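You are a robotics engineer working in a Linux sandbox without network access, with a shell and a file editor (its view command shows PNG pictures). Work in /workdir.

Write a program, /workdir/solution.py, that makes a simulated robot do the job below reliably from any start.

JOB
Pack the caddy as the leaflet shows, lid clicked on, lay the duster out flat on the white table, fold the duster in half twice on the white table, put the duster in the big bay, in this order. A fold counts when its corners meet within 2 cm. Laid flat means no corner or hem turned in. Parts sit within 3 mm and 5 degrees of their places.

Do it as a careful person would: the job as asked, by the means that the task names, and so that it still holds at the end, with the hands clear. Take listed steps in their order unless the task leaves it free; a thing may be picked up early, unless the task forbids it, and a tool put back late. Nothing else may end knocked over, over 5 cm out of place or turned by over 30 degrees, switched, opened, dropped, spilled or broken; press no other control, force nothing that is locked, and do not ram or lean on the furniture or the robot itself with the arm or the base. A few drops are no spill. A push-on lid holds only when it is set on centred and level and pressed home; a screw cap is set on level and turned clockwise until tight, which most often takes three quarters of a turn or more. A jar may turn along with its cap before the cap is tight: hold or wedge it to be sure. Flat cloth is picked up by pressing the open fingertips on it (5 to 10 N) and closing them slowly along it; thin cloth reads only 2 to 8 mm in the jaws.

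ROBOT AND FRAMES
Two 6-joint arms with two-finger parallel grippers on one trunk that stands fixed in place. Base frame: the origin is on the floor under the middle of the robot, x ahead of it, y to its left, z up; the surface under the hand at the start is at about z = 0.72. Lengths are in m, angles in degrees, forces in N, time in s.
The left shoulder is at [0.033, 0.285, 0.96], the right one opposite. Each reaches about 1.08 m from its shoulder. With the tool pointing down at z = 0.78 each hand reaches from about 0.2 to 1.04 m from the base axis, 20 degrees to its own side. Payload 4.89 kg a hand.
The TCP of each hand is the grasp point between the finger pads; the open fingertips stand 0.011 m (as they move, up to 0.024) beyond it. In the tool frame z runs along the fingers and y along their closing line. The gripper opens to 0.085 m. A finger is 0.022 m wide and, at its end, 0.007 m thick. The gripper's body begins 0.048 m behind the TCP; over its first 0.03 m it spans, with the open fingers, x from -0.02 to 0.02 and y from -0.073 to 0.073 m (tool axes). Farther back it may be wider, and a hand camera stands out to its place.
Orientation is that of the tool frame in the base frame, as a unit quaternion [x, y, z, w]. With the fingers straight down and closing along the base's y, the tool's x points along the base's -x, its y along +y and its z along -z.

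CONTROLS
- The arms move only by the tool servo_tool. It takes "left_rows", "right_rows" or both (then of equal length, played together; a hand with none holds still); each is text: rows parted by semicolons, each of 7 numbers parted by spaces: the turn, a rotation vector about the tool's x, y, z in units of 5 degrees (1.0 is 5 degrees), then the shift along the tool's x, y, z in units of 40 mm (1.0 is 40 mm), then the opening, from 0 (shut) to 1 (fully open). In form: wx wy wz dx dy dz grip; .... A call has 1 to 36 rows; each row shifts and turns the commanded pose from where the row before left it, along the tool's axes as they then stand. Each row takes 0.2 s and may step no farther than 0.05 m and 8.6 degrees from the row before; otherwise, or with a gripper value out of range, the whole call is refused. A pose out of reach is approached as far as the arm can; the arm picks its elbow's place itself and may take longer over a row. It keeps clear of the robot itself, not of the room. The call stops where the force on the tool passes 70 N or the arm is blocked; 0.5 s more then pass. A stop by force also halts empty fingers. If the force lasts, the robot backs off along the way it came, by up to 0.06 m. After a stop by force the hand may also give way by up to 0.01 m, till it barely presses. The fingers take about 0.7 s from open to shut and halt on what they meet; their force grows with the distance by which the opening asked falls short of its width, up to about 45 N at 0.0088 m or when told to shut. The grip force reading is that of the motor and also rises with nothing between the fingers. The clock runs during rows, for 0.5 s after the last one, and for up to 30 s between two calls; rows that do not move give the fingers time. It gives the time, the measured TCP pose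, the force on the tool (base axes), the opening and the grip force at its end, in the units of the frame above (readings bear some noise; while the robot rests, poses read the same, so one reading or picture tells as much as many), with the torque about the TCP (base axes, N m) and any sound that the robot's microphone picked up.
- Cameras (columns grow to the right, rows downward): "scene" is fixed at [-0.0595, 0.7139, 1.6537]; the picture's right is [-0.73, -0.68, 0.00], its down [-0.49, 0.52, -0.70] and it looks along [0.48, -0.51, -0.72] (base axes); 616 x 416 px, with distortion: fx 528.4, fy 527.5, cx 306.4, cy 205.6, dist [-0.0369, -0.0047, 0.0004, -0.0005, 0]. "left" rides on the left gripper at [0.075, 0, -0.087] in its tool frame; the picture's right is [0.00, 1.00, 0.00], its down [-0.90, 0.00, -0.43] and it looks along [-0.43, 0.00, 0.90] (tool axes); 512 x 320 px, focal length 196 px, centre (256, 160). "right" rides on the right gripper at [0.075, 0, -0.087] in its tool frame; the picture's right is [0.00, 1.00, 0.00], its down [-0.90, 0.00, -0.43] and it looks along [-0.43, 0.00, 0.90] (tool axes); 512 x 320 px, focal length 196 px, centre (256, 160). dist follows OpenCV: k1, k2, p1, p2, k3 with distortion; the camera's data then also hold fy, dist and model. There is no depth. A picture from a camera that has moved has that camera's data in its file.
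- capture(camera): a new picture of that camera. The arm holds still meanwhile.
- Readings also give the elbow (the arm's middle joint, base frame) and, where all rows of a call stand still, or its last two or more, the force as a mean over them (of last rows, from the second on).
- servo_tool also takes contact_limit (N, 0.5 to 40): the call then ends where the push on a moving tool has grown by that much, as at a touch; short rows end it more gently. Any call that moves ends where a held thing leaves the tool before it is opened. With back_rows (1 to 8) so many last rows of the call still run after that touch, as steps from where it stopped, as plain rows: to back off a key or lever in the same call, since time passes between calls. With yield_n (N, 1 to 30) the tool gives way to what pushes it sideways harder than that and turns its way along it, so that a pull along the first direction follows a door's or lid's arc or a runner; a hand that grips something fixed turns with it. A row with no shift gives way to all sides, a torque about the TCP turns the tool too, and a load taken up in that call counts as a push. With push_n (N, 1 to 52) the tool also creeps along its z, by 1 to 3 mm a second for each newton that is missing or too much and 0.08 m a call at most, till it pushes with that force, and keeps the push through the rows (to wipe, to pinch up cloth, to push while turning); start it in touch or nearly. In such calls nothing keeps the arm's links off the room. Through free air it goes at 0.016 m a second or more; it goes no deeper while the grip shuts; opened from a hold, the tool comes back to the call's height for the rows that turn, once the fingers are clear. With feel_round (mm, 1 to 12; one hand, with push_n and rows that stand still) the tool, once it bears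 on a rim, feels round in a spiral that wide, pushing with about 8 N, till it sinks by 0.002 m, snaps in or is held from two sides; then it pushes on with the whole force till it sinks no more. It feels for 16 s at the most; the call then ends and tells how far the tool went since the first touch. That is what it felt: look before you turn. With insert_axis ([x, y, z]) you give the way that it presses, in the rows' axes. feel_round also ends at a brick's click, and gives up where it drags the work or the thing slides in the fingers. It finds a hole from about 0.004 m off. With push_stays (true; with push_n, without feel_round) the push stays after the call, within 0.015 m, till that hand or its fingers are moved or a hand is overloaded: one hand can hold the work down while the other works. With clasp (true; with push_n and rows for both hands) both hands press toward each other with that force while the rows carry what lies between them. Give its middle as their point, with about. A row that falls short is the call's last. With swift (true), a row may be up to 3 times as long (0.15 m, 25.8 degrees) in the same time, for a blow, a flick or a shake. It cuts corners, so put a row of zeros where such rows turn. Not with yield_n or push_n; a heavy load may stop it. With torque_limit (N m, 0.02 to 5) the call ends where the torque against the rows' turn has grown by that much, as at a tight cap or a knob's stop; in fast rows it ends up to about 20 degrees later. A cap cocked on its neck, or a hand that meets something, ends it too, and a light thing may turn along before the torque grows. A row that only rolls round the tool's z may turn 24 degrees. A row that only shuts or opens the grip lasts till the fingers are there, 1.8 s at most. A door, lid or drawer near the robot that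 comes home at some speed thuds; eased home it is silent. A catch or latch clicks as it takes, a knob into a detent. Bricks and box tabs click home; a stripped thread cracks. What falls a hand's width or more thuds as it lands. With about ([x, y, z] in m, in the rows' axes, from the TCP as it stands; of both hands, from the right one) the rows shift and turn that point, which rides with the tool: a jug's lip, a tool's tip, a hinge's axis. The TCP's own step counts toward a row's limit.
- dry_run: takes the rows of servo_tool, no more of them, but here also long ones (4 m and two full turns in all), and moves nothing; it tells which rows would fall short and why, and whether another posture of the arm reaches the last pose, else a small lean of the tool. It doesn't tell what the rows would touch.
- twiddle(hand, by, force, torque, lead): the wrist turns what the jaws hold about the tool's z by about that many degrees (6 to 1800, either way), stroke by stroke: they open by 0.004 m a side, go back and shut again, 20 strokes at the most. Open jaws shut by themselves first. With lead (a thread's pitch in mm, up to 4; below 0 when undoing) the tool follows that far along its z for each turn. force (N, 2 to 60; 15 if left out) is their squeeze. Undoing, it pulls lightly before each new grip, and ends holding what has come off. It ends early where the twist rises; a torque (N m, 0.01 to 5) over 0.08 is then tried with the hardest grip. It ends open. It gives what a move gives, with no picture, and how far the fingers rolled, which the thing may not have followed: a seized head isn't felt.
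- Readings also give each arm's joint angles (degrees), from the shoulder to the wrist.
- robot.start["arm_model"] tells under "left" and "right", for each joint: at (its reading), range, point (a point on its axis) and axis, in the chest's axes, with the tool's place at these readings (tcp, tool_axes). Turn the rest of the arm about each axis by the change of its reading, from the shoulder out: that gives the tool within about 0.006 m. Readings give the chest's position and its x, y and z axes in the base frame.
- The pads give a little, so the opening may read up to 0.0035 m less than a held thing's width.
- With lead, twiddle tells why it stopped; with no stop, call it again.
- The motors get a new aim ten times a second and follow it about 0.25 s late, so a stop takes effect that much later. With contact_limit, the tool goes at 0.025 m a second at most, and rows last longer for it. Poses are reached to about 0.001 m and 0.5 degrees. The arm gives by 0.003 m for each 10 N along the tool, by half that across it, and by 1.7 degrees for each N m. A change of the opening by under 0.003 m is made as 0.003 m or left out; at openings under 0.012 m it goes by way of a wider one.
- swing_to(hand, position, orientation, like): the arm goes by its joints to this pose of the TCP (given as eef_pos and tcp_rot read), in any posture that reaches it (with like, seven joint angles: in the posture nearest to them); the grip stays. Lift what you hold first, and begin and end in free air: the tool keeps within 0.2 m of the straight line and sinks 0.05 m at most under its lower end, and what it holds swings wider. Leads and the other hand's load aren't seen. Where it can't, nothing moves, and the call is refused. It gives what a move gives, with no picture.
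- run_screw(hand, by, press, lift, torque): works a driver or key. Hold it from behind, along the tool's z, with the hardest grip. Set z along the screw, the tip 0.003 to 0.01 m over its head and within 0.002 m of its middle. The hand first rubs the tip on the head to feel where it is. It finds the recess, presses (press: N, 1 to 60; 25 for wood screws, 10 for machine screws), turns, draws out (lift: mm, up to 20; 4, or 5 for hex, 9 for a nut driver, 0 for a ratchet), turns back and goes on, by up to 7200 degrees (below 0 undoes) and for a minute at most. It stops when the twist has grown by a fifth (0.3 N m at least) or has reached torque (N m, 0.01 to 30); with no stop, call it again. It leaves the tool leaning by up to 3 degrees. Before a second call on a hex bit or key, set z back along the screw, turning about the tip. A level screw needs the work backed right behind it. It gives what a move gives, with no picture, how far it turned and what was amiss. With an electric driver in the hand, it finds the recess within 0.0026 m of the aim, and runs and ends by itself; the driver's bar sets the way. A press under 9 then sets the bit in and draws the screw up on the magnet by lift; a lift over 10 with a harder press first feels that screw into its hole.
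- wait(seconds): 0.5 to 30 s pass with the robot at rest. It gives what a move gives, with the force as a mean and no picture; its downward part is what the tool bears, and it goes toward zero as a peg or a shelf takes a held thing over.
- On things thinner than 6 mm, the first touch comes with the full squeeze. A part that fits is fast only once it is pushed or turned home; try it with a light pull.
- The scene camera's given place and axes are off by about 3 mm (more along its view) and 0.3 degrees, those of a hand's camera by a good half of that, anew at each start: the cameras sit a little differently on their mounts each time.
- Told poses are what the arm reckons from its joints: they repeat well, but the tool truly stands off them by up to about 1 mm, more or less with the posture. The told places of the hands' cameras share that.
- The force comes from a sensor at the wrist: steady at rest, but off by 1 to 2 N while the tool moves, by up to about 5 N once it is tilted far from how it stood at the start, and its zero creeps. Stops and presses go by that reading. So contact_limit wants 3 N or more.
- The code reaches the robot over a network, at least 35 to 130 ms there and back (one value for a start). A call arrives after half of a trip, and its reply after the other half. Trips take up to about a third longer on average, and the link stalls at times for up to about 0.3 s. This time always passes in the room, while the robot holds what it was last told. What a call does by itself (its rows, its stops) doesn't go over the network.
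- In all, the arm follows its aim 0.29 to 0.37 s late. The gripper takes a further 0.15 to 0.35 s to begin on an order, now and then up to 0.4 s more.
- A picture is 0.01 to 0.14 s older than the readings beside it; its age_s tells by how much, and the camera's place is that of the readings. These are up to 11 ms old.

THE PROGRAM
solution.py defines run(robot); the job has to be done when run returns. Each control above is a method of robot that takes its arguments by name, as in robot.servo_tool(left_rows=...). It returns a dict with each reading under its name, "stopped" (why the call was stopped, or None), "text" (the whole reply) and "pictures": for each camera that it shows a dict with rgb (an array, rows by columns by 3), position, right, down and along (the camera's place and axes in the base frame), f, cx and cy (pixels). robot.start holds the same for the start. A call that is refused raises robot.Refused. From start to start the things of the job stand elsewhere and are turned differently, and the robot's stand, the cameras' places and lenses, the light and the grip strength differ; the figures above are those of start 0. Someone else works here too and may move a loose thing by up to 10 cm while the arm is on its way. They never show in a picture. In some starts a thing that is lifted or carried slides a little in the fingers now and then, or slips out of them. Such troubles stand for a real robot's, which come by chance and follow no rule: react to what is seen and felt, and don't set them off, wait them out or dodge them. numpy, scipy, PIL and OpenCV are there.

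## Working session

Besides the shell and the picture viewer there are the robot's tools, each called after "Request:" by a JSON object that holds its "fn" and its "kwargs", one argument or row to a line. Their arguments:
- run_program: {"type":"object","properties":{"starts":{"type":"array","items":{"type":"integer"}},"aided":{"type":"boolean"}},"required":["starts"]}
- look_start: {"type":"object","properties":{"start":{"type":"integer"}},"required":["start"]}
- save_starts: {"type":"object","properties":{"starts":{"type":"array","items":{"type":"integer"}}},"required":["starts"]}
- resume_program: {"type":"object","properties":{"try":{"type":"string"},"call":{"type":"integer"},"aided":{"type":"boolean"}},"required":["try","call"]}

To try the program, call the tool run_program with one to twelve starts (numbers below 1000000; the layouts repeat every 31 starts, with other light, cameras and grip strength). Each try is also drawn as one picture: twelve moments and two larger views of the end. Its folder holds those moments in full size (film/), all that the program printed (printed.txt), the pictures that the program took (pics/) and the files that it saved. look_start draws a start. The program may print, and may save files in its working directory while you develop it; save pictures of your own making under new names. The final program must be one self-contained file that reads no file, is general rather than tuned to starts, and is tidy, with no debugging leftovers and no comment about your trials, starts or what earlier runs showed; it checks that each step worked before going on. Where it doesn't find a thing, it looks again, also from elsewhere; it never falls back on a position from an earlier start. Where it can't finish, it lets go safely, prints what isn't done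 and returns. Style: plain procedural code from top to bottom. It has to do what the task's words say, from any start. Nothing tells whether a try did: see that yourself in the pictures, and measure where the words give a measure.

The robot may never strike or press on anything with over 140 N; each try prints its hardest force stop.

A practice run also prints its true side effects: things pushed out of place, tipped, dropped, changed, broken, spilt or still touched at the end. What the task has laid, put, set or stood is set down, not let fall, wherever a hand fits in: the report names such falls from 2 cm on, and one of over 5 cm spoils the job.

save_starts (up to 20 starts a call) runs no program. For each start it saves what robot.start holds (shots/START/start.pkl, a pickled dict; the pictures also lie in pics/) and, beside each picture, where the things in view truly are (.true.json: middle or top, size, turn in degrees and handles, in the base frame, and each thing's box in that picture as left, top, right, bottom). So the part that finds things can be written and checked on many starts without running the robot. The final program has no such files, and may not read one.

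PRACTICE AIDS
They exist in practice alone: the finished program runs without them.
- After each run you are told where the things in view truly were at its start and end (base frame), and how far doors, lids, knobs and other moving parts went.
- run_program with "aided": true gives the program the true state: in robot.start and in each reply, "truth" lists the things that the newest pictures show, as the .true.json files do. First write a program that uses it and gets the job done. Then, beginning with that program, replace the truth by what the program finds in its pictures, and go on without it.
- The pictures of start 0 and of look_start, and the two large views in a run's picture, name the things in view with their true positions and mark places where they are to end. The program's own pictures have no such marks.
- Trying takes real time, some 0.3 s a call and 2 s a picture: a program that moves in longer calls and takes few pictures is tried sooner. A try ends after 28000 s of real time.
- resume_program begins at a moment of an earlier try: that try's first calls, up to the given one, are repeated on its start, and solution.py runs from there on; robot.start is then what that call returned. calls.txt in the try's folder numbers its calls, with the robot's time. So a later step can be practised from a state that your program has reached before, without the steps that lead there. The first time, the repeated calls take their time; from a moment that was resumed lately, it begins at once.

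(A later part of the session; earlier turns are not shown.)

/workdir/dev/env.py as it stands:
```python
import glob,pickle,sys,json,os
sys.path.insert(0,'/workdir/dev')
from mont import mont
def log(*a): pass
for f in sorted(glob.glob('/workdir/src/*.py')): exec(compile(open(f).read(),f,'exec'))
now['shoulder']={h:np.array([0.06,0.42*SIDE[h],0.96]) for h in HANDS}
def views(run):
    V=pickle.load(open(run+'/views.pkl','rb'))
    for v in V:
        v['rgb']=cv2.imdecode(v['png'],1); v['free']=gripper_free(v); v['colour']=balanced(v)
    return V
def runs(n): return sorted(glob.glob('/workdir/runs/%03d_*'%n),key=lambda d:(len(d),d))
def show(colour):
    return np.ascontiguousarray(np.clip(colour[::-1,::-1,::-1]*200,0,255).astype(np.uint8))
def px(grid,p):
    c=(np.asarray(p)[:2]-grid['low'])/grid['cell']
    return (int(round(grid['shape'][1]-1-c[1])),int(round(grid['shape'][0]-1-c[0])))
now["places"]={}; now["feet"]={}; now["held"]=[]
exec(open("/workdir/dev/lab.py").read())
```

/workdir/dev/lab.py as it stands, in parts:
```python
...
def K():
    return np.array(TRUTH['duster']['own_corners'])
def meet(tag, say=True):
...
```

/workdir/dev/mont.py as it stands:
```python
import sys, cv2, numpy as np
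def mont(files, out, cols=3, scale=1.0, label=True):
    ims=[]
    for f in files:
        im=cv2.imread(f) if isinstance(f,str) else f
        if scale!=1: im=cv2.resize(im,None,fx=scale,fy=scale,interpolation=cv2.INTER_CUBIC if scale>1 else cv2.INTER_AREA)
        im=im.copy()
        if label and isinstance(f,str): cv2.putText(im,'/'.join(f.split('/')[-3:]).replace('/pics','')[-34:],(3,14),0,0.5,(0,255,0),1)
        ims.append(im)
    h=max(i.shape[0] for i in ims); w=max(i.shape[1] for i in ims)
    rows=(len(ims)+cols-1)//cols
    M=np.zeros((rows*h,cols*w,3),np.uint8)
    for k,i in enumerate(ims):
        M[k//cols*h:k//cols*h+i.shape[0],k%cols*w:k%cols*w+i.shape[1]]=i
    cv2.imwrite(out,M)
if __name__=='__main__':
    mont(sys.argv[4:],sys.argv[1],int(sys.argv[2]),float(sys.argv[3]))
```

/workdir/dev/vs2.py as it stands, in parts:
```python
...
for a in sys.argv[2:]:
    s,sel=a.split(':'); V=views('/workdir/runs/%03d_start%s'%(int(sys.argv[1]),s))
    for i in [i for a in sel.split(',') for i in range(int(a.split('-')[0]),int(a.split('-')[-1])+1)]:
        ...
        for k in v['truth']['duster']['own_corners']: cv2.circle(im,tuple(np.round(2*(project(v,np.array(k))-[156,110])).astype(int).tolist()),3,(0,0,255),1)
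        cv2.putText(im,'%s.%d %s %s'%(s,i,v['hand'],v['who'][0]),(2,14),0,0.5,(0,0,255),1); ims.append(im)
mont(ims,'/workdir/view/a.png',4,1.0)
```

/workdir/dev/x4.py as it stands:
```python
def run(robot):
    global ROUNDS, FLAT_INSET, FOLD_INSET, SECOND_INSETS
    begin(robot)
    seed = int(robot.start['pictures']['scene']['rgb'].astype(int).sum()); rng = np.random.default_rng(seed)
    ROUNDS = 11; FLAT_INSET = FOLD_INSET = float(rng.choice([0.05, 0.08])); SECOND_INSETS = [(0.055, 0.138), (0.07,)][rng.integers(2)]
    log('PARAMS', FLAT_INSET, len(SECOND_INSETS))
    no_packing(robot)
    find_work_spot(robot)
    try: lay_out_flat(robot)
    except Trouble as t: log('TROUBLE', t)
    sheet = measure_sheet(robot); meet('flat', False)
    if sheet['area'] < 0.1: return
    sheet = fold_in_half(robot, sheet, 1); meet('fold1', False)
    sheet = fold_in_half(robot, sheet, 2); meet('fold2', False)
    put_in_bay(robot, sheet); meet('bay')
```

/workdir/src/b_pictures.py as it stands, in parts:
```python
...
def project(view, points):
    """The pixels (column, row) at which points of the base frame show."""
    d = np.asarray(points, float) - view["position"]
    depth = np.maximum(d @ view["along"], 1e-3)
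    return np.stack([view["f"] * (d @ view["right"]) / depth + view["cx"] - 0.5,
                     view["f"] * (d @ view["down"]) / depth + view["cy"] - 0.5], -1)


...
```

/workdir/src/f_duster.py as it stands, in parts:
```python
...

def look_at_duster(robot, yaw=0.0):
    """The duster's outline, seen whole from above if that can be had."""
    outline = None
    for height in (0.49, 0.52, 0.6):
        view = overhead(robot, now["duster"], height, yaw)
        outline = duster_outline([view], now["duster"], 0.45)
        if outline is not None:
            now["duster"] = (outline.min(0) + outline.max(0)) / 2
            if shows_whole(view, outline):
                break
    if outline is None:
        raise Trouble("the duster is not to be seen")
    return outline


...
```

Request:
{"fn": "run_program", "kwargs": {
  "starts": [217,218,219,221,222,223,225,226,227,228,229,230],
  "aided": true
}}

```text
start 217: the program ran to its end; ended at 644 s after 339 calls; force stops 1, the hardest at 70 N; side effects: none; picture: runs/048_start217/film.png
truly, at the start (base frame, m): little wax tin middle [0.292, 0.03, 0.736], turned 120.0 degrees; cork block middle [0.388, 0.03, 0.735], turned -6.0 degrees; dark filler stick middle [0.547, 0.043, 0.755], turned -90.0 degrees; wax brush middle [0.497, 0.043, 0.767], turned -90.0 degrees; red wax lid middle [0.557, -0.062, 0.725], turned 7.0 degrees; duster middle [0.465, -0.225, 0.744], its own corners [[0.506, -0.272, 0.721], [0.454, -0.365, 0.721], [0.537, -0.259, 0.735], [0.399, -0.083, 0.721]], 21% lying open; white table top [0.517, -0.06, 0.72], turned -90.0 degrees; big bay top [0.444, 0.21, 0.725], turned -90.0 degrees; caddy leaflet middle [0.718, 0.281, 0.853], turned -91.0 degrees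; brush holder middle [0.522, 0.043, 0.73], turned -90.0 degrees; polishing caddy middle [0.408, 0.21, 0.734], turned -90.0 degrees
truly, at the end (base frame, m): little wax tin middle [0.292, 0.03, 0.736], turned 120.0 degrees; cork block middle [0.388, 0.03, 0.735], turned -6.0 degrees; dark filler stick middle [0.547, 0.047, 0.756], turned -90.0 degrees; wax brush middle [0.498, 0.048, 0.768], turned -89.0 degrees; red wax lid middle [0.557, -0.062, 0.725], turned 7.0 degrees; duster middle [0.434, 0.208, 0.735], its own corners [[0.367, 0.116, 0.744], [0.371, 0.212, 0.727], [0.373, 0.124, 0.728], [0.351, 0.129, 0.727]], 26% lying open; white table top [0.517, -0.06, 0.72], turned -90.0 degrees; big bay top [0.444, 0.21, 0.725], turned -90.0 degrees; caddy leaflet middle [0.718, 0.281, 0.853], turned -91.0 degrees; polishing caddy middle [0.408, 0.21, 0.734], turned -90.0 degrees; brush holder middle [0.522, 0.043, 0.73], turned -90.0 degrees; upright divider middle [0.453, -0.875, 0.768], turned -90.0 degrees
bay [19, 23, 27, 85, 88, 98] z[24, 7, 8, 7] 0.26 0.76

start 218: the program ran to its end; ended at 632 s after 332 calls; force stops 0; side effects: none; picture: runs/048_start218/film.png
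truly, at the start (base frame, m): little wax tin middle [0.442, 0.018, 0.736], turned 42.0 degrees; cork block middle [0.64, -0.016, 0.735], turned 15.0 degrees; dark filler stick middle [0.754, 0.097, 0.755], turned -88.0 degrees; wax brush middle [0.704, 0.095, 0.767], turned -88.0 degrees; red wax lid middle [0.556, 0.032, 0.725], turned -164.0 degrees; duster middle [0.57, -0.231, 0.751], its own corners [[0.625, -0.23, 0.721], [0.617, -0.347, 0.721], [0.642, -0.243, 0.735], [0.513, -0.122, 0.721]], 17% lying open; white table top [0.667, -0.01, 0.72], turned -90.0 degrees; big bay top [0.594, 0.26, 0.725], turned -90.0 degrees; polishing caddy middle [0.558, 0.26, 0.734], turned -90.0 degrees; caddy leaflet middle [0.848, 0.356, 0.853], turned -86.0 degrees; brush holder middle [0.729, 0.096, 0.73], turned -88.0 degrees
truly, at the end (base frame, m): little wax tin middle [0.442, 0.018, 0.736], turned 42.0 degrees; cork block middle [0.64, -0.016, 0.735], turned 15.0 degrees; dark filler stick middle [0.754, 0.097, 0.755], turned -88.0 degrees; wax brush middle [0.704, 0.095, 0.767], turned -88.0 degrees; red wax lid middle [0.556, 0.032, 0.725], turned -164.0 degrees; duster middle [0.539, -0.397, 0.728], its own corners [[0.603, -0.56, 0.725], [0.528, -0.436, 0.721], [0.513, -0.158, 0.721], [0.584, -0.456, 0.721]], 34% lying open; white table top [0.667, -0.01, 0.72], turned -90.0 degrees; big bay top [0.594, 0.26, 0.725], turned -90.0 degrees; polishing caddy middle [0.558, 0.26, 0.734], turned -90.0 degrees

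start 219: the program ran to its end; ended at 364 s after 190 calls; force stops 0; side effects: none; picture: runs/048_start219/film.png
truly, at the start (base frame, m): little wax tin middle [0.422, 0.07, 0.736], turned -106.0 degrees; cork block middle [0.63, 0.015, 0.735], turned -127.0 degrees; dark filler stick middle [0.692, 0.106, 0.755], turned -94.0 degrees; wax brush middle [0.642, 0.11, 0.767], turned -94.0 degrees; red wax lid middle [0.546, 0.09, 0.725], turned -95.0 degrees; duster middle [0.549, -0.238, 0.745], its own corners [[0.614, -0.241, 0.722], [0.565, -0.352, 0.721], [0.602, -0.242, 0.773], [0.505, -0.115, 0.721]], 21% lying open; white table top [0.667, -0.01, 0.72], turned -90.0 degrees; big bay top [0.594, 0.26, 0.725], turned -90.0 degrees; polishing caddy middle [0.558, 0.26, 0.734], turned -90.0 degrees; brush holder middle [0.667, 0.108, 0.73], turned -94.0 degrees; caddy leaflet middle [0.868, 0.345, 0.853], turned -87.0 degrees
truly, at the end (base frame, m): little wax tin middle [0.422, 0.07, 0.736], turned -106.0 degrees; cork block middle [0.63, 0.015, 0.735], turned -127.0 degrees; dark filler stick middle [0.692, 0.106, 0.755], turned -94.0 degrees; wax brush middle [0.642, 0.11, 0.767], turned -94.0 degrees; red wax lid middle [0.546, 0.09, 0.725], turned -95.0 degrees; duster middle [0.602, -0.179, 0.727], its own corners [[0.678, -0.239, 0.721], [0.692, -0.252, 0.729], [0.673, -0.281, 0.721], [0.593, -0.185, 0.724]], 26% lying open; white table top [0.667, -0.01, 0.72], turned -90.0 degrees; big bay top [0.594, 0.26, 0.725], turned -90.0 degrees; polishing caddy middle [0.558, 0.26, 0.734], turned -90.0 degrees
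<run_path>.Trouble: the duster is out of reach

start 221: the program ran to its end; ended at 992 s after 512 calls; force stops 0; side effects: none; picture: runs/048_start221/film.png
truly, at the start (base frame, m): little wax tin middle [0.748, 0.176, 0.736], turned 82.0 degrees; cork block middle [0.771, 0.092, 0.735], turned -96.0 degrees; dark filler stick middle [0.882, 0.174, 0.755], turned -95.0 degrees; wax brush middle [0.832, 0.178, 0.767], turned -95.0 degrees; red wax lid middle [0.591, 0.178, 0.725], turned 36.0 degrees; duster middle [0.667, -0.084, 0.744], its own corners [[0.697, -0.107, 0.721], [0.642, -0.182, 0.724], [0.736, -0.105, 0.721], [0.676, 0.031, 0.721]], 15% lying open; white table top [0.817, 0.09, 0.72], turned -90.0 degrees; big bay top [0.744, 0.36, 0.725], turned -90.0 degrees; polishing caddy middle [0.708, 0.36, 0.734], turned -90.0 degrees
truly, at the end (base frame, m): little wax tin middle [0.748, 0.176, 0.736], turned 82.0 degrees; cork block middle [0.771, 0.092, 0.735], turned -96.0 degrees; dark filler stick middle [0.882, 0.174, 0.755], turned -95.0 degrees; wax brush middle [0.832, 0.178, 0.767], turned -95.0 degrees; red wax lid middle [0.591, 0.178, 0.725], turned 36.0 degrees; duster middle [0.75, 0.355, 0.729], its own corners [[0.822, 0.435, 0.729], [0.824, 0.42, 0.728], [0.835, 0.438, 0.739], [0.8, 0.411, 0.728]], 27% lying open; white table top [0.817, 0.09, 0.72], turned -90.0 degrees; big bay top [0.744, 0.36, 0.725], turned -90.0 degrees; caddy leaflet middle [1.012, 0.447, 0.853], turned -93.0 degrees; polishing caddy middle [0.708, 0.36, 0.734], turned -90.0 degrees; brush holder middle [0.857, 0.176, 0.73], turned -95.0 degrees; corner cap middle [0.588, -0.725, 0.739], turned -90.0 degrees; corner cap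 middle [0.588, -0.767, 0.739], turned -90.0 degrees; corner cap middle [0.588, -0.809, 0.739], turned -90.0 degrees
bay [15, 17, 24, 26, 33, 46] z[9, 8, 19, 8] 0.27 0.744

start 222: the program ran to its end; ended at 759 s after 388 calls; force stops 0; side effects: none; picture: runs/048_start222/film.png
truly, at the start (base frame, m): little wax tin middle [0.57, 0.105, 0.736], turned -103.0 degrees; cork block middle [0.664, 0.08, 0.735], turned 73.0 degrees; dark filler stick middle [0.783, 0.088, 0.755], turned -57.0 degrees; wax brush middle [0.741, 0.061, 0.767], turned -57.0 degrees; red wax lid middle [0.573, -0.014, 0.725], turned 79.0 degrees; duster middle [0.653, -0.204, 0.744], its own corners [[0.705, -0.224, 0.728], [0.655, -0.322, 0.721], [0.651, -0.165, 0.747], [0.668, -0.121, 0.721]], 19% lying open; white table top [0.767, -0.01, 0.72], turned -90.0 degrees; big bay top [0.694, 0.26, 0.725], turned -90.0 degrees; polishing caddy middle [0.658, 0.26, 0.734], turned -90.0 degrees; brush holder middle [0.762, 0.074, 0.73], turned -57.0 degrees; caddy leaflet middle [0.96, 0.347, 0.853], turned -89.0 degrees
truly, at the end (base frame, m): little wax tin middle [0.57, 0.105, 0.736], turned -103.0 degrees; cork block middle [0.664, 0.08, 0.735], turned 73.0 degrees; dark filler stick middle [0.783, 0.088, 0.755], turned -57.0 degrees; wax brush middle [0.741, 0.061, 0.767], turned -57.0 degrees; red wax lid middle [0.573, -0.014, 0.725], turned 79.0 degrees; duster middle [0.68, -0.263, 0.723], its own corners [[0.828, -0.411, 0.759], [0.534, -0.426, 0.725], [0.515, -0.1, 0.735], [0.794, -0.106, 0.724]], 83% lying open; white table top [0.767, -0.01, 0.72], turned -90.0 degrees; big bay top [0.694, 0.26, 0.725], turned -90.0 degrees; polishing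 caddy middle [0.658, 0.26, 0.734], turned -90.0 degrees

start 223: the program ran to its end; ended at 628 s after 348 calls; force stops 0; side effects: none; picture: runs/048_start223/film.png
truly, at the start (base frame, m): little wax tin middle [0.734, 0.093, 0.736], turned 93.0 degrees; cork block middle [0.645, 0.155, 0.735], turned -141.0 degrees; dark filler stick middle [0.879, 0.121, 0.755], turned -80.0 degrees; wax brush middle [0.83, 0.112, 0.767], turned -80.0 degrees; red wax lid middle [0.918, 0.012, 0.725], turned 179.0 degrees; duster middle [0.748, -0.14, 0.746], its own corners [[0.792, -0.145, 0.721], [0.767, -0.24, 0.721], [0.771, -0.121, 0.777], [0.688, -0.072, 0.721]], 18% lying open; white table top [0.817, 0.04, 0.72], turned -90.0 degrees; big bay top [0.744, 0.31, 0.725], turned -90.0 degrees; polishing caddy middle [0.708, 0.31, 0.734], turned -90.0 degrees
truly, at the end (base frame, m): little wax tin middle [0.734, 0.093, 0.736], turned 93.0 degrees; cork block middle [0.645, 0.155, 0.735], turned -141.0 degrees; dark filler stick middle [0.879, 0.121, 0.755], turned -80.0 degrees; wax brush middle [0.83, 0.112, 0.767], turned -80.0 degrees; red wax lid middle [0.918, 0.012, 0.725], turned 179.0 degrees; duster middle [0.722, -0.189, 0.723], its own corners [[0.567, -0.284, 0.721], [0.583, -0.294, 0.721], [0.885, -0.249, 0.73], [0.885, -0.227, 0.732]], 49% lying open; white table top [0.817, 0.04, 0.72], turned -90.0 degrees; big bay top [0.744, 0.31, 0.725], turned -90.0 degrees; brush holder middle [0.854, 0.117, 0.73], turned -80.0 degrees
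<run_path>.Trouble: the arm did not get where it was sent

start 225: the program ran to its end; ended at 240 s after 134 calls; force stops 0; side effects: none; picture: runs/048_start225/film.png
truly, at the start (base frame, m): little wax tin middle [0.549, 0.104, 0.736], turned 88.0 degrees; cork block middle [0.708, 0.112, 0.735], turned 80.0 degrees; dark filler stick middle [0.766, 0.188, 0.755], turned -89.0 degrees; wax brush middle [0.716, 0.187, 0.767], turned -89.0 degrees; red wax lid middle [0.604, 0.201, 0.725], turned 96.0 degrees; duster middle [0.643, -0.107, 0.746], its own corners [[0.693, -0.136, 0.721], [0.62, -0.224, 0.721], [0.704, -0.142, 0.756], [0.601, 0.011, 0.721]], 21% lying open; white table top [0.767, 0.09, 0.72], turned -90.0 degrees; big bay top [0.694, 0.36, 0.725], turned -90.0 degrees; polishing caddy middle [0.658, 0.36, 0.734], turned -90.0 degrees; brush holder middle [0.741, 0.188, 0.73], turned -89.0 degrees
truly, at the end (base frame, m): little wax tin middle [0.549, 0.104, 0.736], turned 88.0 degrees; cork block middle [0.708, 0.112, 0.735], turned 80.0 degrees; dark filler stick middle [0.766, 0.188, 0.755], turned -89.0 degrees; wax brush middle [0.716, 0.187, 0.767], turned -89.0 degrees; red wax lid middle [0.604, 0.201, 0.725], turned 96.0 degrees; duster middle [0.742, 0.018, 0.722], its own corners [[0.902, 0.066, 0.737], [0.6, 0.094, 0.74], [0.586, 0.097, 0.721], [0.906, 0.091, 0.736]], 48% lying open; white table top [0.767, 0.09, 0.72], turned -90.0 degrees; big bay top [0.694, 0.36, 0.725], turned -90.0 degrees; brush holder middle [0.741, 0.188, 0.73], turned -89.0 degrees; polishing caddy middle [0.658, 0.36, 0.734], turned -90.0 degrees; caddy leaflet middle [0.98, 0.427, 0.853], turned -90.0 degrees
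<run_path>.Trouble: the arm did not get where it was sent

start 226: the program ran to its end; ended at 533 s after 292 calls; force stops 0; side effects: none; picture: runs/048_start226/film.png
truly, at the start (base frame, m): little wax tin middle [0.486, 0.102, 0.736], turned -165.0 degrees; cork block middle [0.57, 0.108, 0.735], turned -82.0 degrees; dark filler stick middle [0.724, 0.11, 0.755], turned -72.0 degrees; wax brush middle [0.676, 0.094, 0.767], turned -72.0 degrees; red wax lid middle [0.455, -0.005, 0.725], turned 49.0 degrees; duster middle [0.515, -0.21, 0.745], its own corners [[0.58, -0.203, 0.721], [0.567, -0.315, 0.721], [0.559, -0.193, 0.783], [0.431, -0.117, 0.721]], 23% lying open; white table top [0.667, -0.01, 0.72], turned -90.0 degrees; big bay top [0.594, 0.26, 0.725], turned -90.0 degrees; polishing caddy middle [0.558, 0.26, 0.734], turned -90.0 degrees; brush holder middle [0.7, 0.102, 0.73], turned -72.0 degrees; caddy leaflet middle [0.873, 0.328, 0.853], turned -89.0 degrees
truly, at the end (base frame, m): little wax tin middle [0.486, 0.102, 0.736], turned -165.0 degrees; cork block middle [0.57, 0.108, 0.735], turned -82.0 degrees; dark filler stick middle [0.724, 0.11, 0.755], turned -72.0 degrees; wax brush middle [0.676, 0.094, 0.767], turned -72.0 degrees; red wax lid middle [0.455, -0.005, 0.725], turned 49.0 degrees; duster middle [0.707, -0.144, 0.722], its own corners [[0.559, -0.243, 0.721], [0.565, -0.25, 0.736], [0.871, -0.211, 0.724], [0.886, -0.168, 0.721]], 51% lying open; white table top [0.667, -0.01, 0.72], turned -90.0 degrees; big bay top [0.594, 0.26, 0.725], turned -90.0 degrees; brush holder middle [0.7, 0.102, 0.73], turned -72.0 degrees
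<run_path>.Trouble: the arm did not get where it was sent

start 227: the program ran to its end; ended at 891 s after 473 calls; force stops 0; side effects: none; picture: runs/048_start227/film.png
truly, at the start (base frame, m): little wax tin middle [0.538, 0.064, 0.736], turned -59.0 degrees; cork block middle [0.798, -0.035, 0.735], turned 148.0 degrees; dark filler stick middle [0.744, 0.09, 0.755], turned -89.0 degrees; wax brush middle [0.694, 0.089, 0.767], turned -89.0 degrees; red wax lid middle [0.415, 0.019, 0.725], turned -107.0 degrees; duster middle [0.569, -0.205, 0.748], its own corners [[0.621, -0.214, 0.724], [0.573, -0.305, 0.721], [0.566, -0.164, 0.794], [0.607, -0.137, 0.721]], 18% lying open; white table top [0.667, -0.01, 0.72], turned -90.0 degrees; big bay top [0.594, 0.26, 0.725], turned -90.0 degrees; polishing caddy middle [0.558, 0.26, 0.734], turned -90.0 degrees; brush holder middle [0.719, 0.09, 0.73], turned -89.0 degrees; caddy leaflet middle [0.875, 0.353, 0.853], turned -90.0 degrees
truly, at the end (base frame, m): little wax tin middle [0.538, 0.064, 0.736], turned -59.0 degrees; cork block middle [0.798, -0.035, 0.735], turned 148.0 degrees; dark filler stick middle [0.744, 0.09, 0.755], turned -89.0 degrees; wax brush middle [0.694, 0.089, 0.767], turned -89.0 degrees; red wax lid middle [0.415, 0.019, 0.725], turned -107.0 degrees; duster middle [0.602, -0.336, 0.727], its own corners [[0.59, -0.16, 0.735], [0.51, -0.291, 0.743], [0.585, -0.57, 0.73], [0.533, -0.325, 0.722]], 43% lying open; white table top [0.667, -0.01, 0.72], turned -90.0 degrees; big bay top [0.594, 0.26, 0.725], turned -90.0 degrees; polishing caddy middle [0.558, 0.26, 0.734], turned -90.0 degrees

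start 228: the program ran to its end; ended at 506 s after 263 calls; force stops 0; side effects: none; picture: runs/048_start228/film.png
truly, at the start (base frame, m): little wax tin middle [0.617, 0.007, 0.736], turned 13.0 degrees; cork block middle [0.817, 0.01, 0.735], turned 74.0 degrees; dark filler stick middle [0.729, 0.114, 0.755], turned -82.0 degrees; wax brush middle [0.68, 0.106, 0.767], turned -82.0 degrees; red wax lid middle [0.447, 0.075, 0.725], turned 95.0 degrees; duster middle [0.593, -0.191, 0.746], its own corners [[0.633, -0.205, 0.721], [0.607, -0.292, 0.721], [0.599, -0.163, 0.771], [0.558, -0.098, 0.721]], 19% lying open; white table top [0.667, -0.01, 0.72], turned -90.0 degrees; big bay top [0.594, 0.26, 0.725], turned -90.0 degrees; polishing caddy middle [0.558, 0.26, 0.734], turned -90.0 degrees; caddy leaflet middle [0.869, 0.326, 0.853], turned -90.0 degrees; brush holder middle [0.704, 0.11, 0.73], turned -82.0 degrees
truly, at the end (base frame, m): little wax tin middle [0.617, 0.007, 0.736], turned 13.0 degrees; cork block middle [0.817, 0.01, 0.735], turned 74.0 degrees; dark filler stick middle [0.729, 0.114, 0.755], turned -82.0 degrees; wax brush middle [0.685, 0.103, 0.768], turned -85.0 degrees; red wax lid middle [0.447, 0.075, 0.725], turned 95.0 degrees; duster middle [0.609, 0.257, 0.73], its own corners [[0.518, 0.336, 0.737], [0.547, 0.332, 0.727], [0.542, 0.337, 0.732], [0.536, 0.337, 0.729]], 26% lying open; white table top [0.667, -0.01, 0.72], turned -90.0 degrees; big bay top [0.594, 0.26, 0.725], turned -90.0 degrees; caddy leaflet middle [0.869, 0.326, 0.853], turned -90.0 degrees; polishing caddy middle [0.558, 0.26, 0.734], turned -90.0 degrees; brush holder middle [0.704, 0.11, 0.73], turned -82.0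 degrees; corner cap middle [0.438, -0.825, 0.739], turned -90.0 degrees; upright divider middle [0.603, -0.825, 0.768], turned -90.0 degrees; corner cap middle [0.438, -0.867, 0.739], turned -90.0 degrees
bay [7, 9, 12, 20, 25, 31] z[17, 7, 12, 9] 0.26 0.748

start 229: the program ran to its end; ended at 446 s after 245 calls; force stops 0; side effects: none; picture: runs/048_start229/film.png
truly, at the start (base frame, m): little wax tin middle [0.555, 0.245, 0.736], turned 140.0 degrees; cork block middle [0.581, 0.162, 0.735], turned 16.0 degrees; dark filler stick middle [0.845, 0.235, 0.755], turned -101.0 degrees; wax brush middle [0.796, 0.245, 0.767], turned -101.0 degrees; red wax lid middle [0.64, 0.249, 0.725], turned -9.0 degrees; duster middle [0.75, -0.007, 0.749], its own corners [[0.792, -0.021, 0.721], [0.723, -0.11, 0.721], [0.792, 0.005, 0.771], [0.712, 0.106, 0.721]], 16% lying open; white table top [0.767, 0.14, 0.72], turned -90.0 degrees; big bay top [0.694, 0.41, 0.725], turned -90.0 degrees; polishing caddy middle [0.658, 0.41, 0.734], turned -90.0 degrees; brush holder middle [0.821, 0.24, 0.73], turned -101.0 degrees; caddy leaflet middle [0.96, 0.504, 0.853], turned -95.0 degrees
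truly, at the end (base frame, m): little wax tin middle [0.555, 0.245, 0.736], turned 140.0 degrees; cork block middle [0.581, 0.162, 0.735], turned 16.0 degrees; dark filler stick middle [0.845, 0.235, 0.755], turned -101.0 degrees; wax brush middle [0.794, 0.251, 0.768], turned -104.0 degrees; red wax lid middle [0.64, 0.249, 0.725], turned -9.0 degrees; duster middle [0.701, 0.37, 0.74], its own corners [[0.643, 0.478, 0.73], [0.608, 0.481, 0.727], [0.631, 0.487, 0.734], [0.857, 0.314, 0.724]], 26% lying open; white table top [0.767, 0.14, 0.72], turned -90.0 degrees; big bay top [0.692, 0.416, 0.725], turned -90.0 degrees; caddy leaflet middle [0.96, 0.504, 0.853], turned -95.0 degrees; polishing caddy middle [0.656, 0.416, 0.734], turned -90.0 degrees; corner cap middle [0.538, -0.675, 0.739], turned -90.0 degrees; brush holder middle [0.821, 0.24, 0.73], turned -101.0 degrees; corner cap middle [0.538, -0.717, 0.739], turned -90.0 degrees; corner cap middle [0.538, -0.759, 0.739], turned -90.0 degrees; upright divider middle [0.703, -0.675, 0.768], turned -90.0 degrees; corner cap middle [0.538, -0.801, 0.739], turned -90.0 degrees
bay [16, 25, 35, 270, 285, 300] z[10, 7, 14, 4] 0.26 0.783

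start 230: the program ran to its end; ended at 396 s after 208 calls; force stops 1, the hardest at 70 N; side effects: none; picture: runs/048_start230/film.png
truly, at the start (base frame, m): little wax tin middle [0.407, -0.058, 0.736], turned 60.0 degrees; cork block middle [0.551, 0.048, 0.735], turned 82.0 degrees; dark filler stick middle [0.673, 0.044, 0.755], turned -82.0 degrees; wax brush middle [0.623, 0.037, 0.767], turned -82.0 degrees; red wax lid middle [0.59, -0.051, 0.725], turned 153.0 degrees; duster middle [0.461, -0.231, 0.744], its own corners [[0.506, -0.261, 0.721], [0.442, -0.334, 0.721], [0.481, -0.208, 0.774], [0.446, -0.104, 0.721]], 24% lying open; white table top [0.617, -0.06, 0.72], turned -90.0 degrees; big bay top [0.544, 0.21, 0.725], turned -90.0 degrees; caddy leaflet middle [0.804, 0.307, 0.853], turned -91.0 degrees; polishing caddy middle [0.508, 0.21, 0.734], turned -90.0 degrees; brush holder middle [0.648, 0.041, 0.73], turned -82.0 degrees
truly, at the end (base frame, m): little wax tin middle [0.407, -0.058, 0.736], turned 60.0 degrees; cork block middle [0.551, 0.048, 0.735], turned 82.0 degrees; dark filler stick middle [0.672, 0.048, 0.756], turned -82.0 degrees; wax brush middle [0.617, 0.042, 0.767], turned -79.0 degrees; red wax lid middle [0.59, -0.051, 0.725], turned 153.0 degrees; duster middle [0.564, 0.165, 0.747], its own corners [[0.65, 0.041, 0.741], [0.662, 0.094, 0.739], [0.436, 0.276, 0.727], [0.438, 0.277, 0.751]], 26% lying open; white table top [0.617, -0.06, 0.72], turned -90.0 degrees; big bay top [0.544, 0.21, 0.725], turned -90.0 degrees; caddy leaflet middle [0.804, 0.307, 0.853], turned -91.0 degrees; polishing caddy middle [0.508, 0.21, 0.734], turned -90.0 degrees; brush holder middle [0.648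, 0.041, 0.73], turned -82.0 degrees; upright divider middle [0.553, -0.875, 0.768], turned -90.0 degrees
bay [24, 54, 289, 290, 317, 318] z[21, 19, 7, 31] 0.26 0.794
```

```bash
cd /workdir; dev/sm 048
```

```text
217 0.08 2 | 19 > !arm did not 24 > 40 > 81 i59 82 i57 85 i44 85 i41 85 i39 85 > 95 i54 96(s8 c39 h14) i15 97(s7 c39 h12) i29 98(s4 c7 h2)  || flat z[1,12,2,6] l2.0 r2.0 b1.0 b1.0 [[2,-11,1],[-43,-96,2]] [[2,-11,0],[28,-27,15]]  || fold1 [11, 41] r2.8 l2.4 b1.0 b1.0 [[10,8,2],[5,-16,17]] [[10,8,2],[6,-16,17]]  || fold2 29 l3.6 b1.0  || bay 98
218 0.08 2 | 15 > 28 > 47 > 45 > r0.0 !pinch did not 44 . 28 > 19 . 26 > 32 . 38 > 36 . !duster would not  || flat z[5,1,1,1]
219 0.08 2 | 19 > 67 > 97(s8 c5 h2)  || flat z[3,5,1,1] l2.1 r2.1 b1.0 b1.0 [[72,101,1],[-24,11,2]] [[72,101,2],[-23,11,2]]  || fold1 [26, 125] r3.5 l2.4 b1.0 b0.8 [[-80,-81,1],[14,-4,9]] [[-82,-78,3],[17,-7,8]]  || fold2 125
221 0.05 1 | 13 > 36 > 61 > r1.2 !arm did not 17 . 33 > 42 . 38 > 53 > 76 > 81 i69 83 i59 93 i23 94 i22 94 i25 98(s5 c17 h2) > 96(s10 c16 h3) i16 97(s7 c15 h3) i15 97(s6 c9 h3)  || flat z[1,19,1,6] l2.4 r2.4 b0.0 b0.0 [[2,-2,2],[0,-19,17]] [[-1,3,0],[3,-18,9]]  || fold1 [3, 20] r2.7 b0.0 [[1,10,4],[-9,3,36]] [[10,8,3],[7,15,22]]  || fold2 39 l3.6 b0.0  || bay 46
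222 0.08 2 | 16 > 42 > 59 > 57 > 70 > !arm did not 64 > 74 > 67 > 72 . 37 > 46 > !duster would not  || flat z[39,5,15,4]
223 0.05 2 | 17 . 42 > 41 > 59 > 83 i65 84 i50 83 i50 82 i59 82 > 76 > 89 i52 94 i17 94 i19 96(s7 c15 h1) i8 97(s7 c16 h1) > 96(s7 c6 h3)  || flat z[1,4,1,14] r2.0 l2.0 b1.0 b1.0
225 0.05 2 | 19 > 56 > 95 i30 95 i17 i15 95(s10 c8 h3)  || flat z[11,1,1,15] l2.3 r2.3 b0.0 b0.3
226 0.08 2 | 22 > 55 > 89 i43 93 i14 95 i23 97(s10 c17 h2) i10 97(s10 c15 h3) > 93 i38 94 i29 95(s4 c45 h18) i31 95(s3 c47 h20) i15 96(s3 c48 h20) > 88 i44 98(s6 c12 h2) i11 98(s5 c12 h2) i12 97(s12 c8 h2)  || flat z[13,1,6,10] l2.9 r1.9 b1.0 b1.0
227 0.08 1 | 15 > 36 > 52 > 78 > 69 > 47 > 53 . 40 > 80 i53 84 i60 86 i48 91 i23 91 i34 93 i20 93 i13 93 > 94 i31 95(s10 c27 h5) i27 94 i14 94 i12 95 > 78 . !duster would not  || flat z[15,23,10,2]
228 0.05 2 | 17 . 45 > 68 > 95 i30 94 i9 94 i14 95(s11 c26 h3) i16 96(s11 c8 h2)  || flat z[1,8,1,10] l1.9 r2.4 b0.0 b0.0 [[-54,-6,8],[2,-12,0]] [[-2,6,2],[3,-9,0]]  || fold1 [7, 10] l3.5 r2.4 b0.0 b0.0 [[3,-6,3],[17,-12,9]] [[4,-6,2],[17,-13,5]]  || fold2 23 l2.7 b0.0  || bay 31
229 0.05 2 | 15 > 59 > 87 i37 90 i32 95(s12 c8 h4) i11 i10 95(s11 c7 h4)  || flat z[5,2,1,1] l2.3 r2.0 b0.0 b0.0 [[21,-18,14],[14,-36,0]] [[25,-16,10],[15,-36,0]]  || fold1 [32, 39] l2.9 r2.0 b0.8 b0.2 [[-22,28,3],[-11,9,15]] [[19,-31,0],[1,-8,6]]  || fold2 51 l2.9 b0.8  || bay 300
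230 0.05 2 | 22 . 52 > 89 i37 97(s4 c8 h5)  || flat z[18,1,2,1] l2.0 r2.4 b0.0 b0.0 [[23,-1,2],[-45,-66,14]] [[25,0,1],[-19,29,9]]  || fold1 [25, 36] l2.4 r2.4 b1.0 b0.3 [[24,-34,6],[-19,-1,31]] [[21,-33,5],[-18,4,27]]  || fold2 55 l2.0 b1.0  || bay 318
```

```bash
cd /workdir/dev; python3 vc.py 48 0.36 217 218 219 221 222 223
```

```text
(no output)
```

View /workdir/view/a.png

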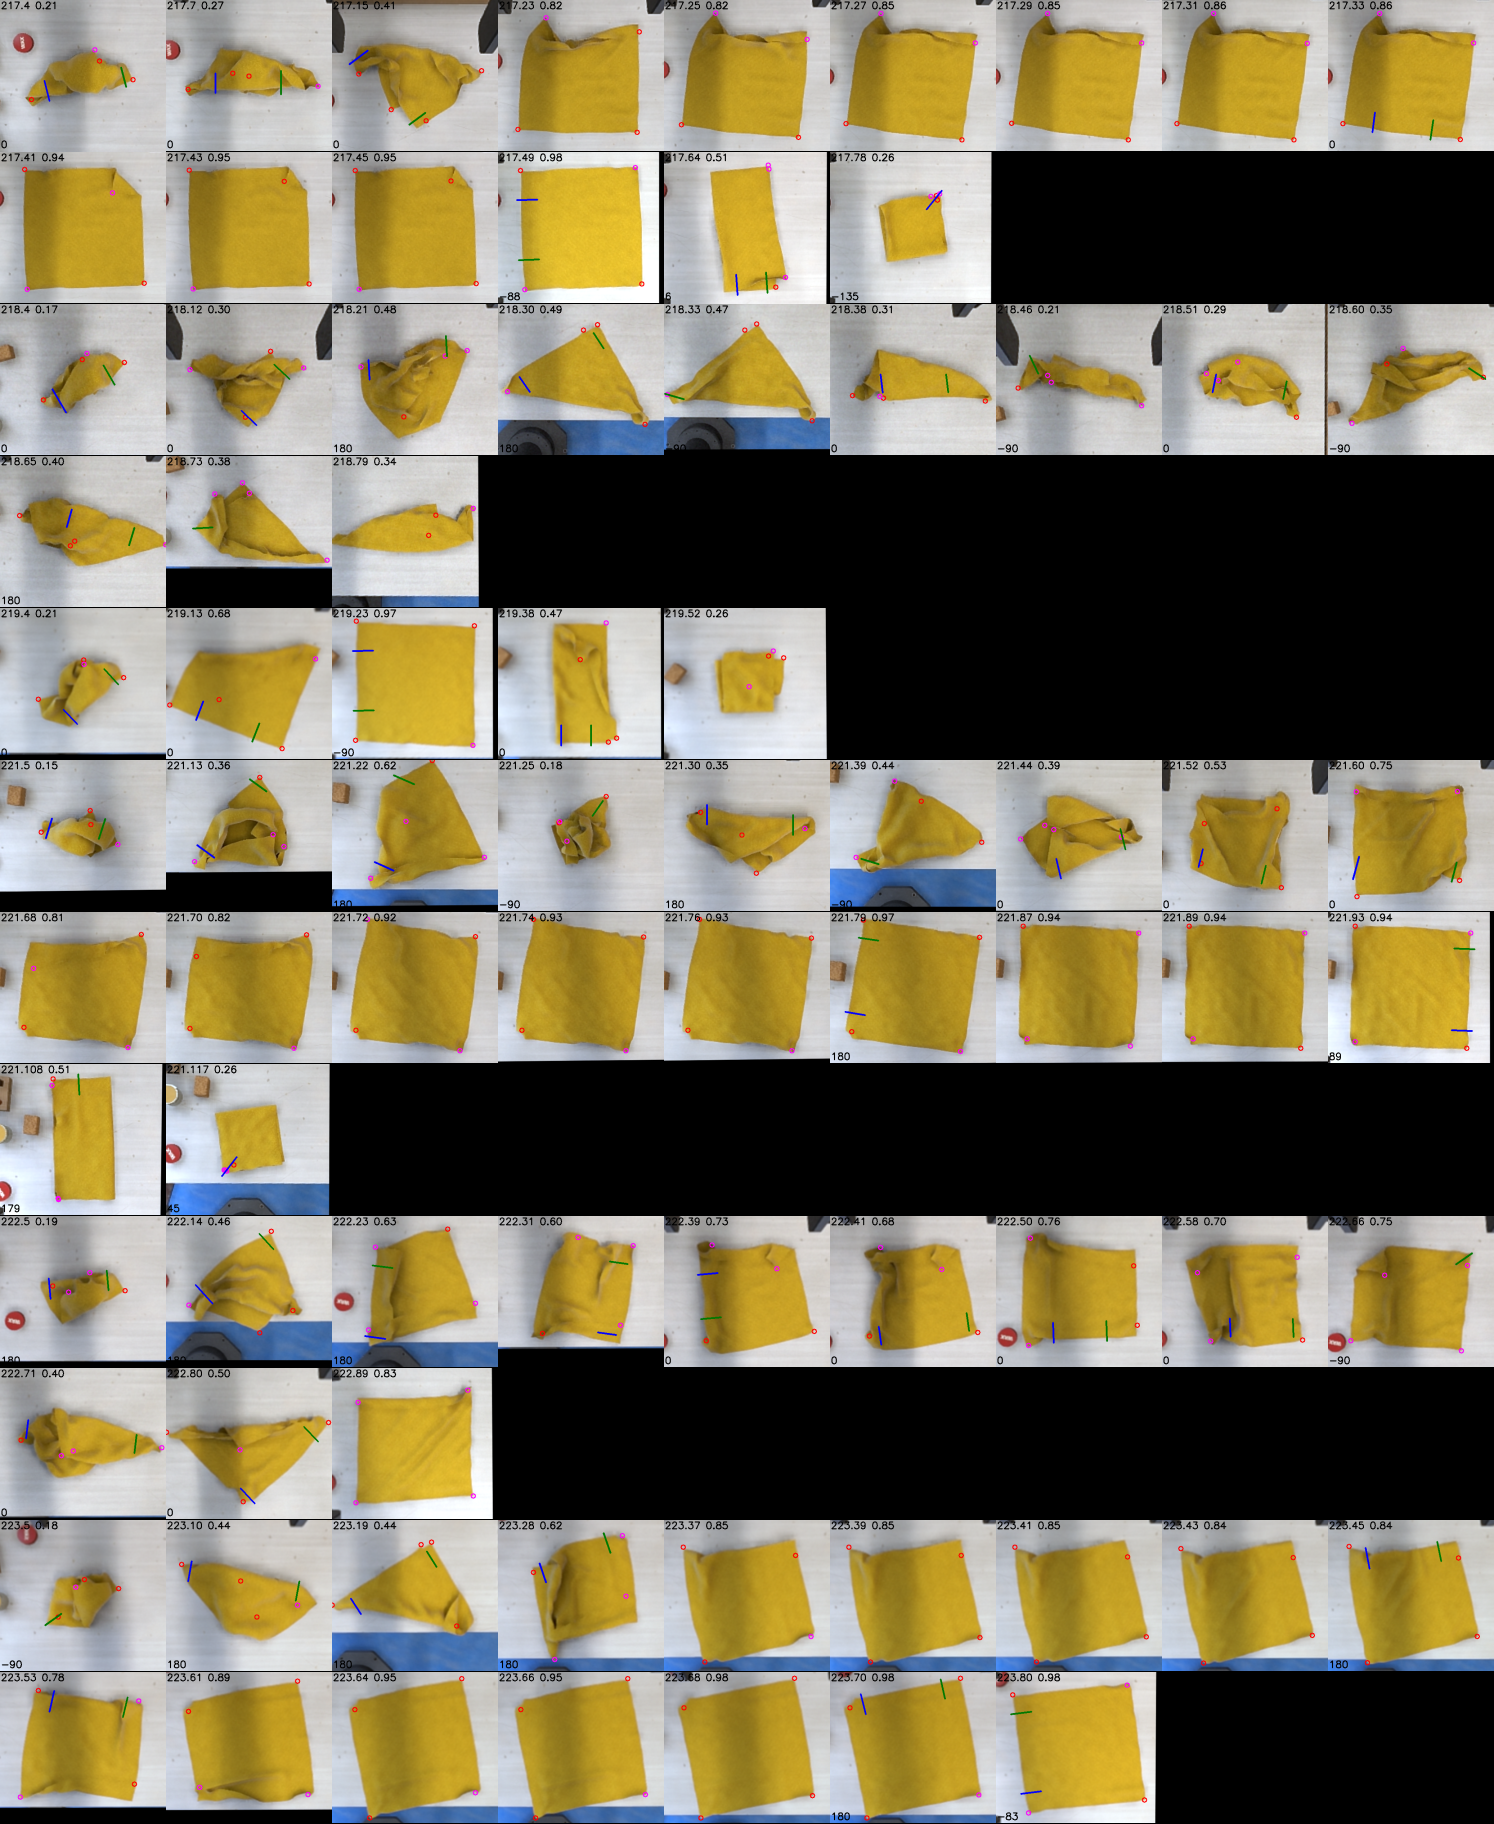

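```bash
cd /workdir/dev; cat > vf.py <<'E'
from env import *
# vf.py run layers starts...: close-ups of a fold
n=int(sys.argv[1]); k=int(sys.argv[2]); rows=[]
for s in sys.argv[3:]:
    V=views('/workdir/runs/%03d_start%s'%(n,s)); idx=[i for i,v in enumerate(V) if 'fold_in_half' in v['who'] and 'look_at_duster' not in v['who']]
    groups=np.split(idx,np.flatnonzero(np.diff(idx)>1)+1); g=groups[k-1]; ims=[]
    for i in g:
        v=V[i]; im=np.ascontiguousarray(v['rgb'][20:290,66:446,::-1])
        for c in v['truth']['duster']['own_corners']: cv2.circle(im,tuple(np.round(project(v,np.array(c))-[66,20]).astype(int).tolist()),4,(0,0,255),1)
        cv2.putText(im,'%s.%d %s %s'%(s,i,v['hand'][0],v['who'][0][:8]),(2,20),0,0.7,(0,0,255),2); ims.append(im)
    ims=(ims+[np.zeros_like(ims[0])]*14)[:14]; rows+=ims
mont(rows,'/workdir/view/a.png',7,0.62)
E
python3 vf.py 48 1 219 229 230 228
```

```text
(no output)
```

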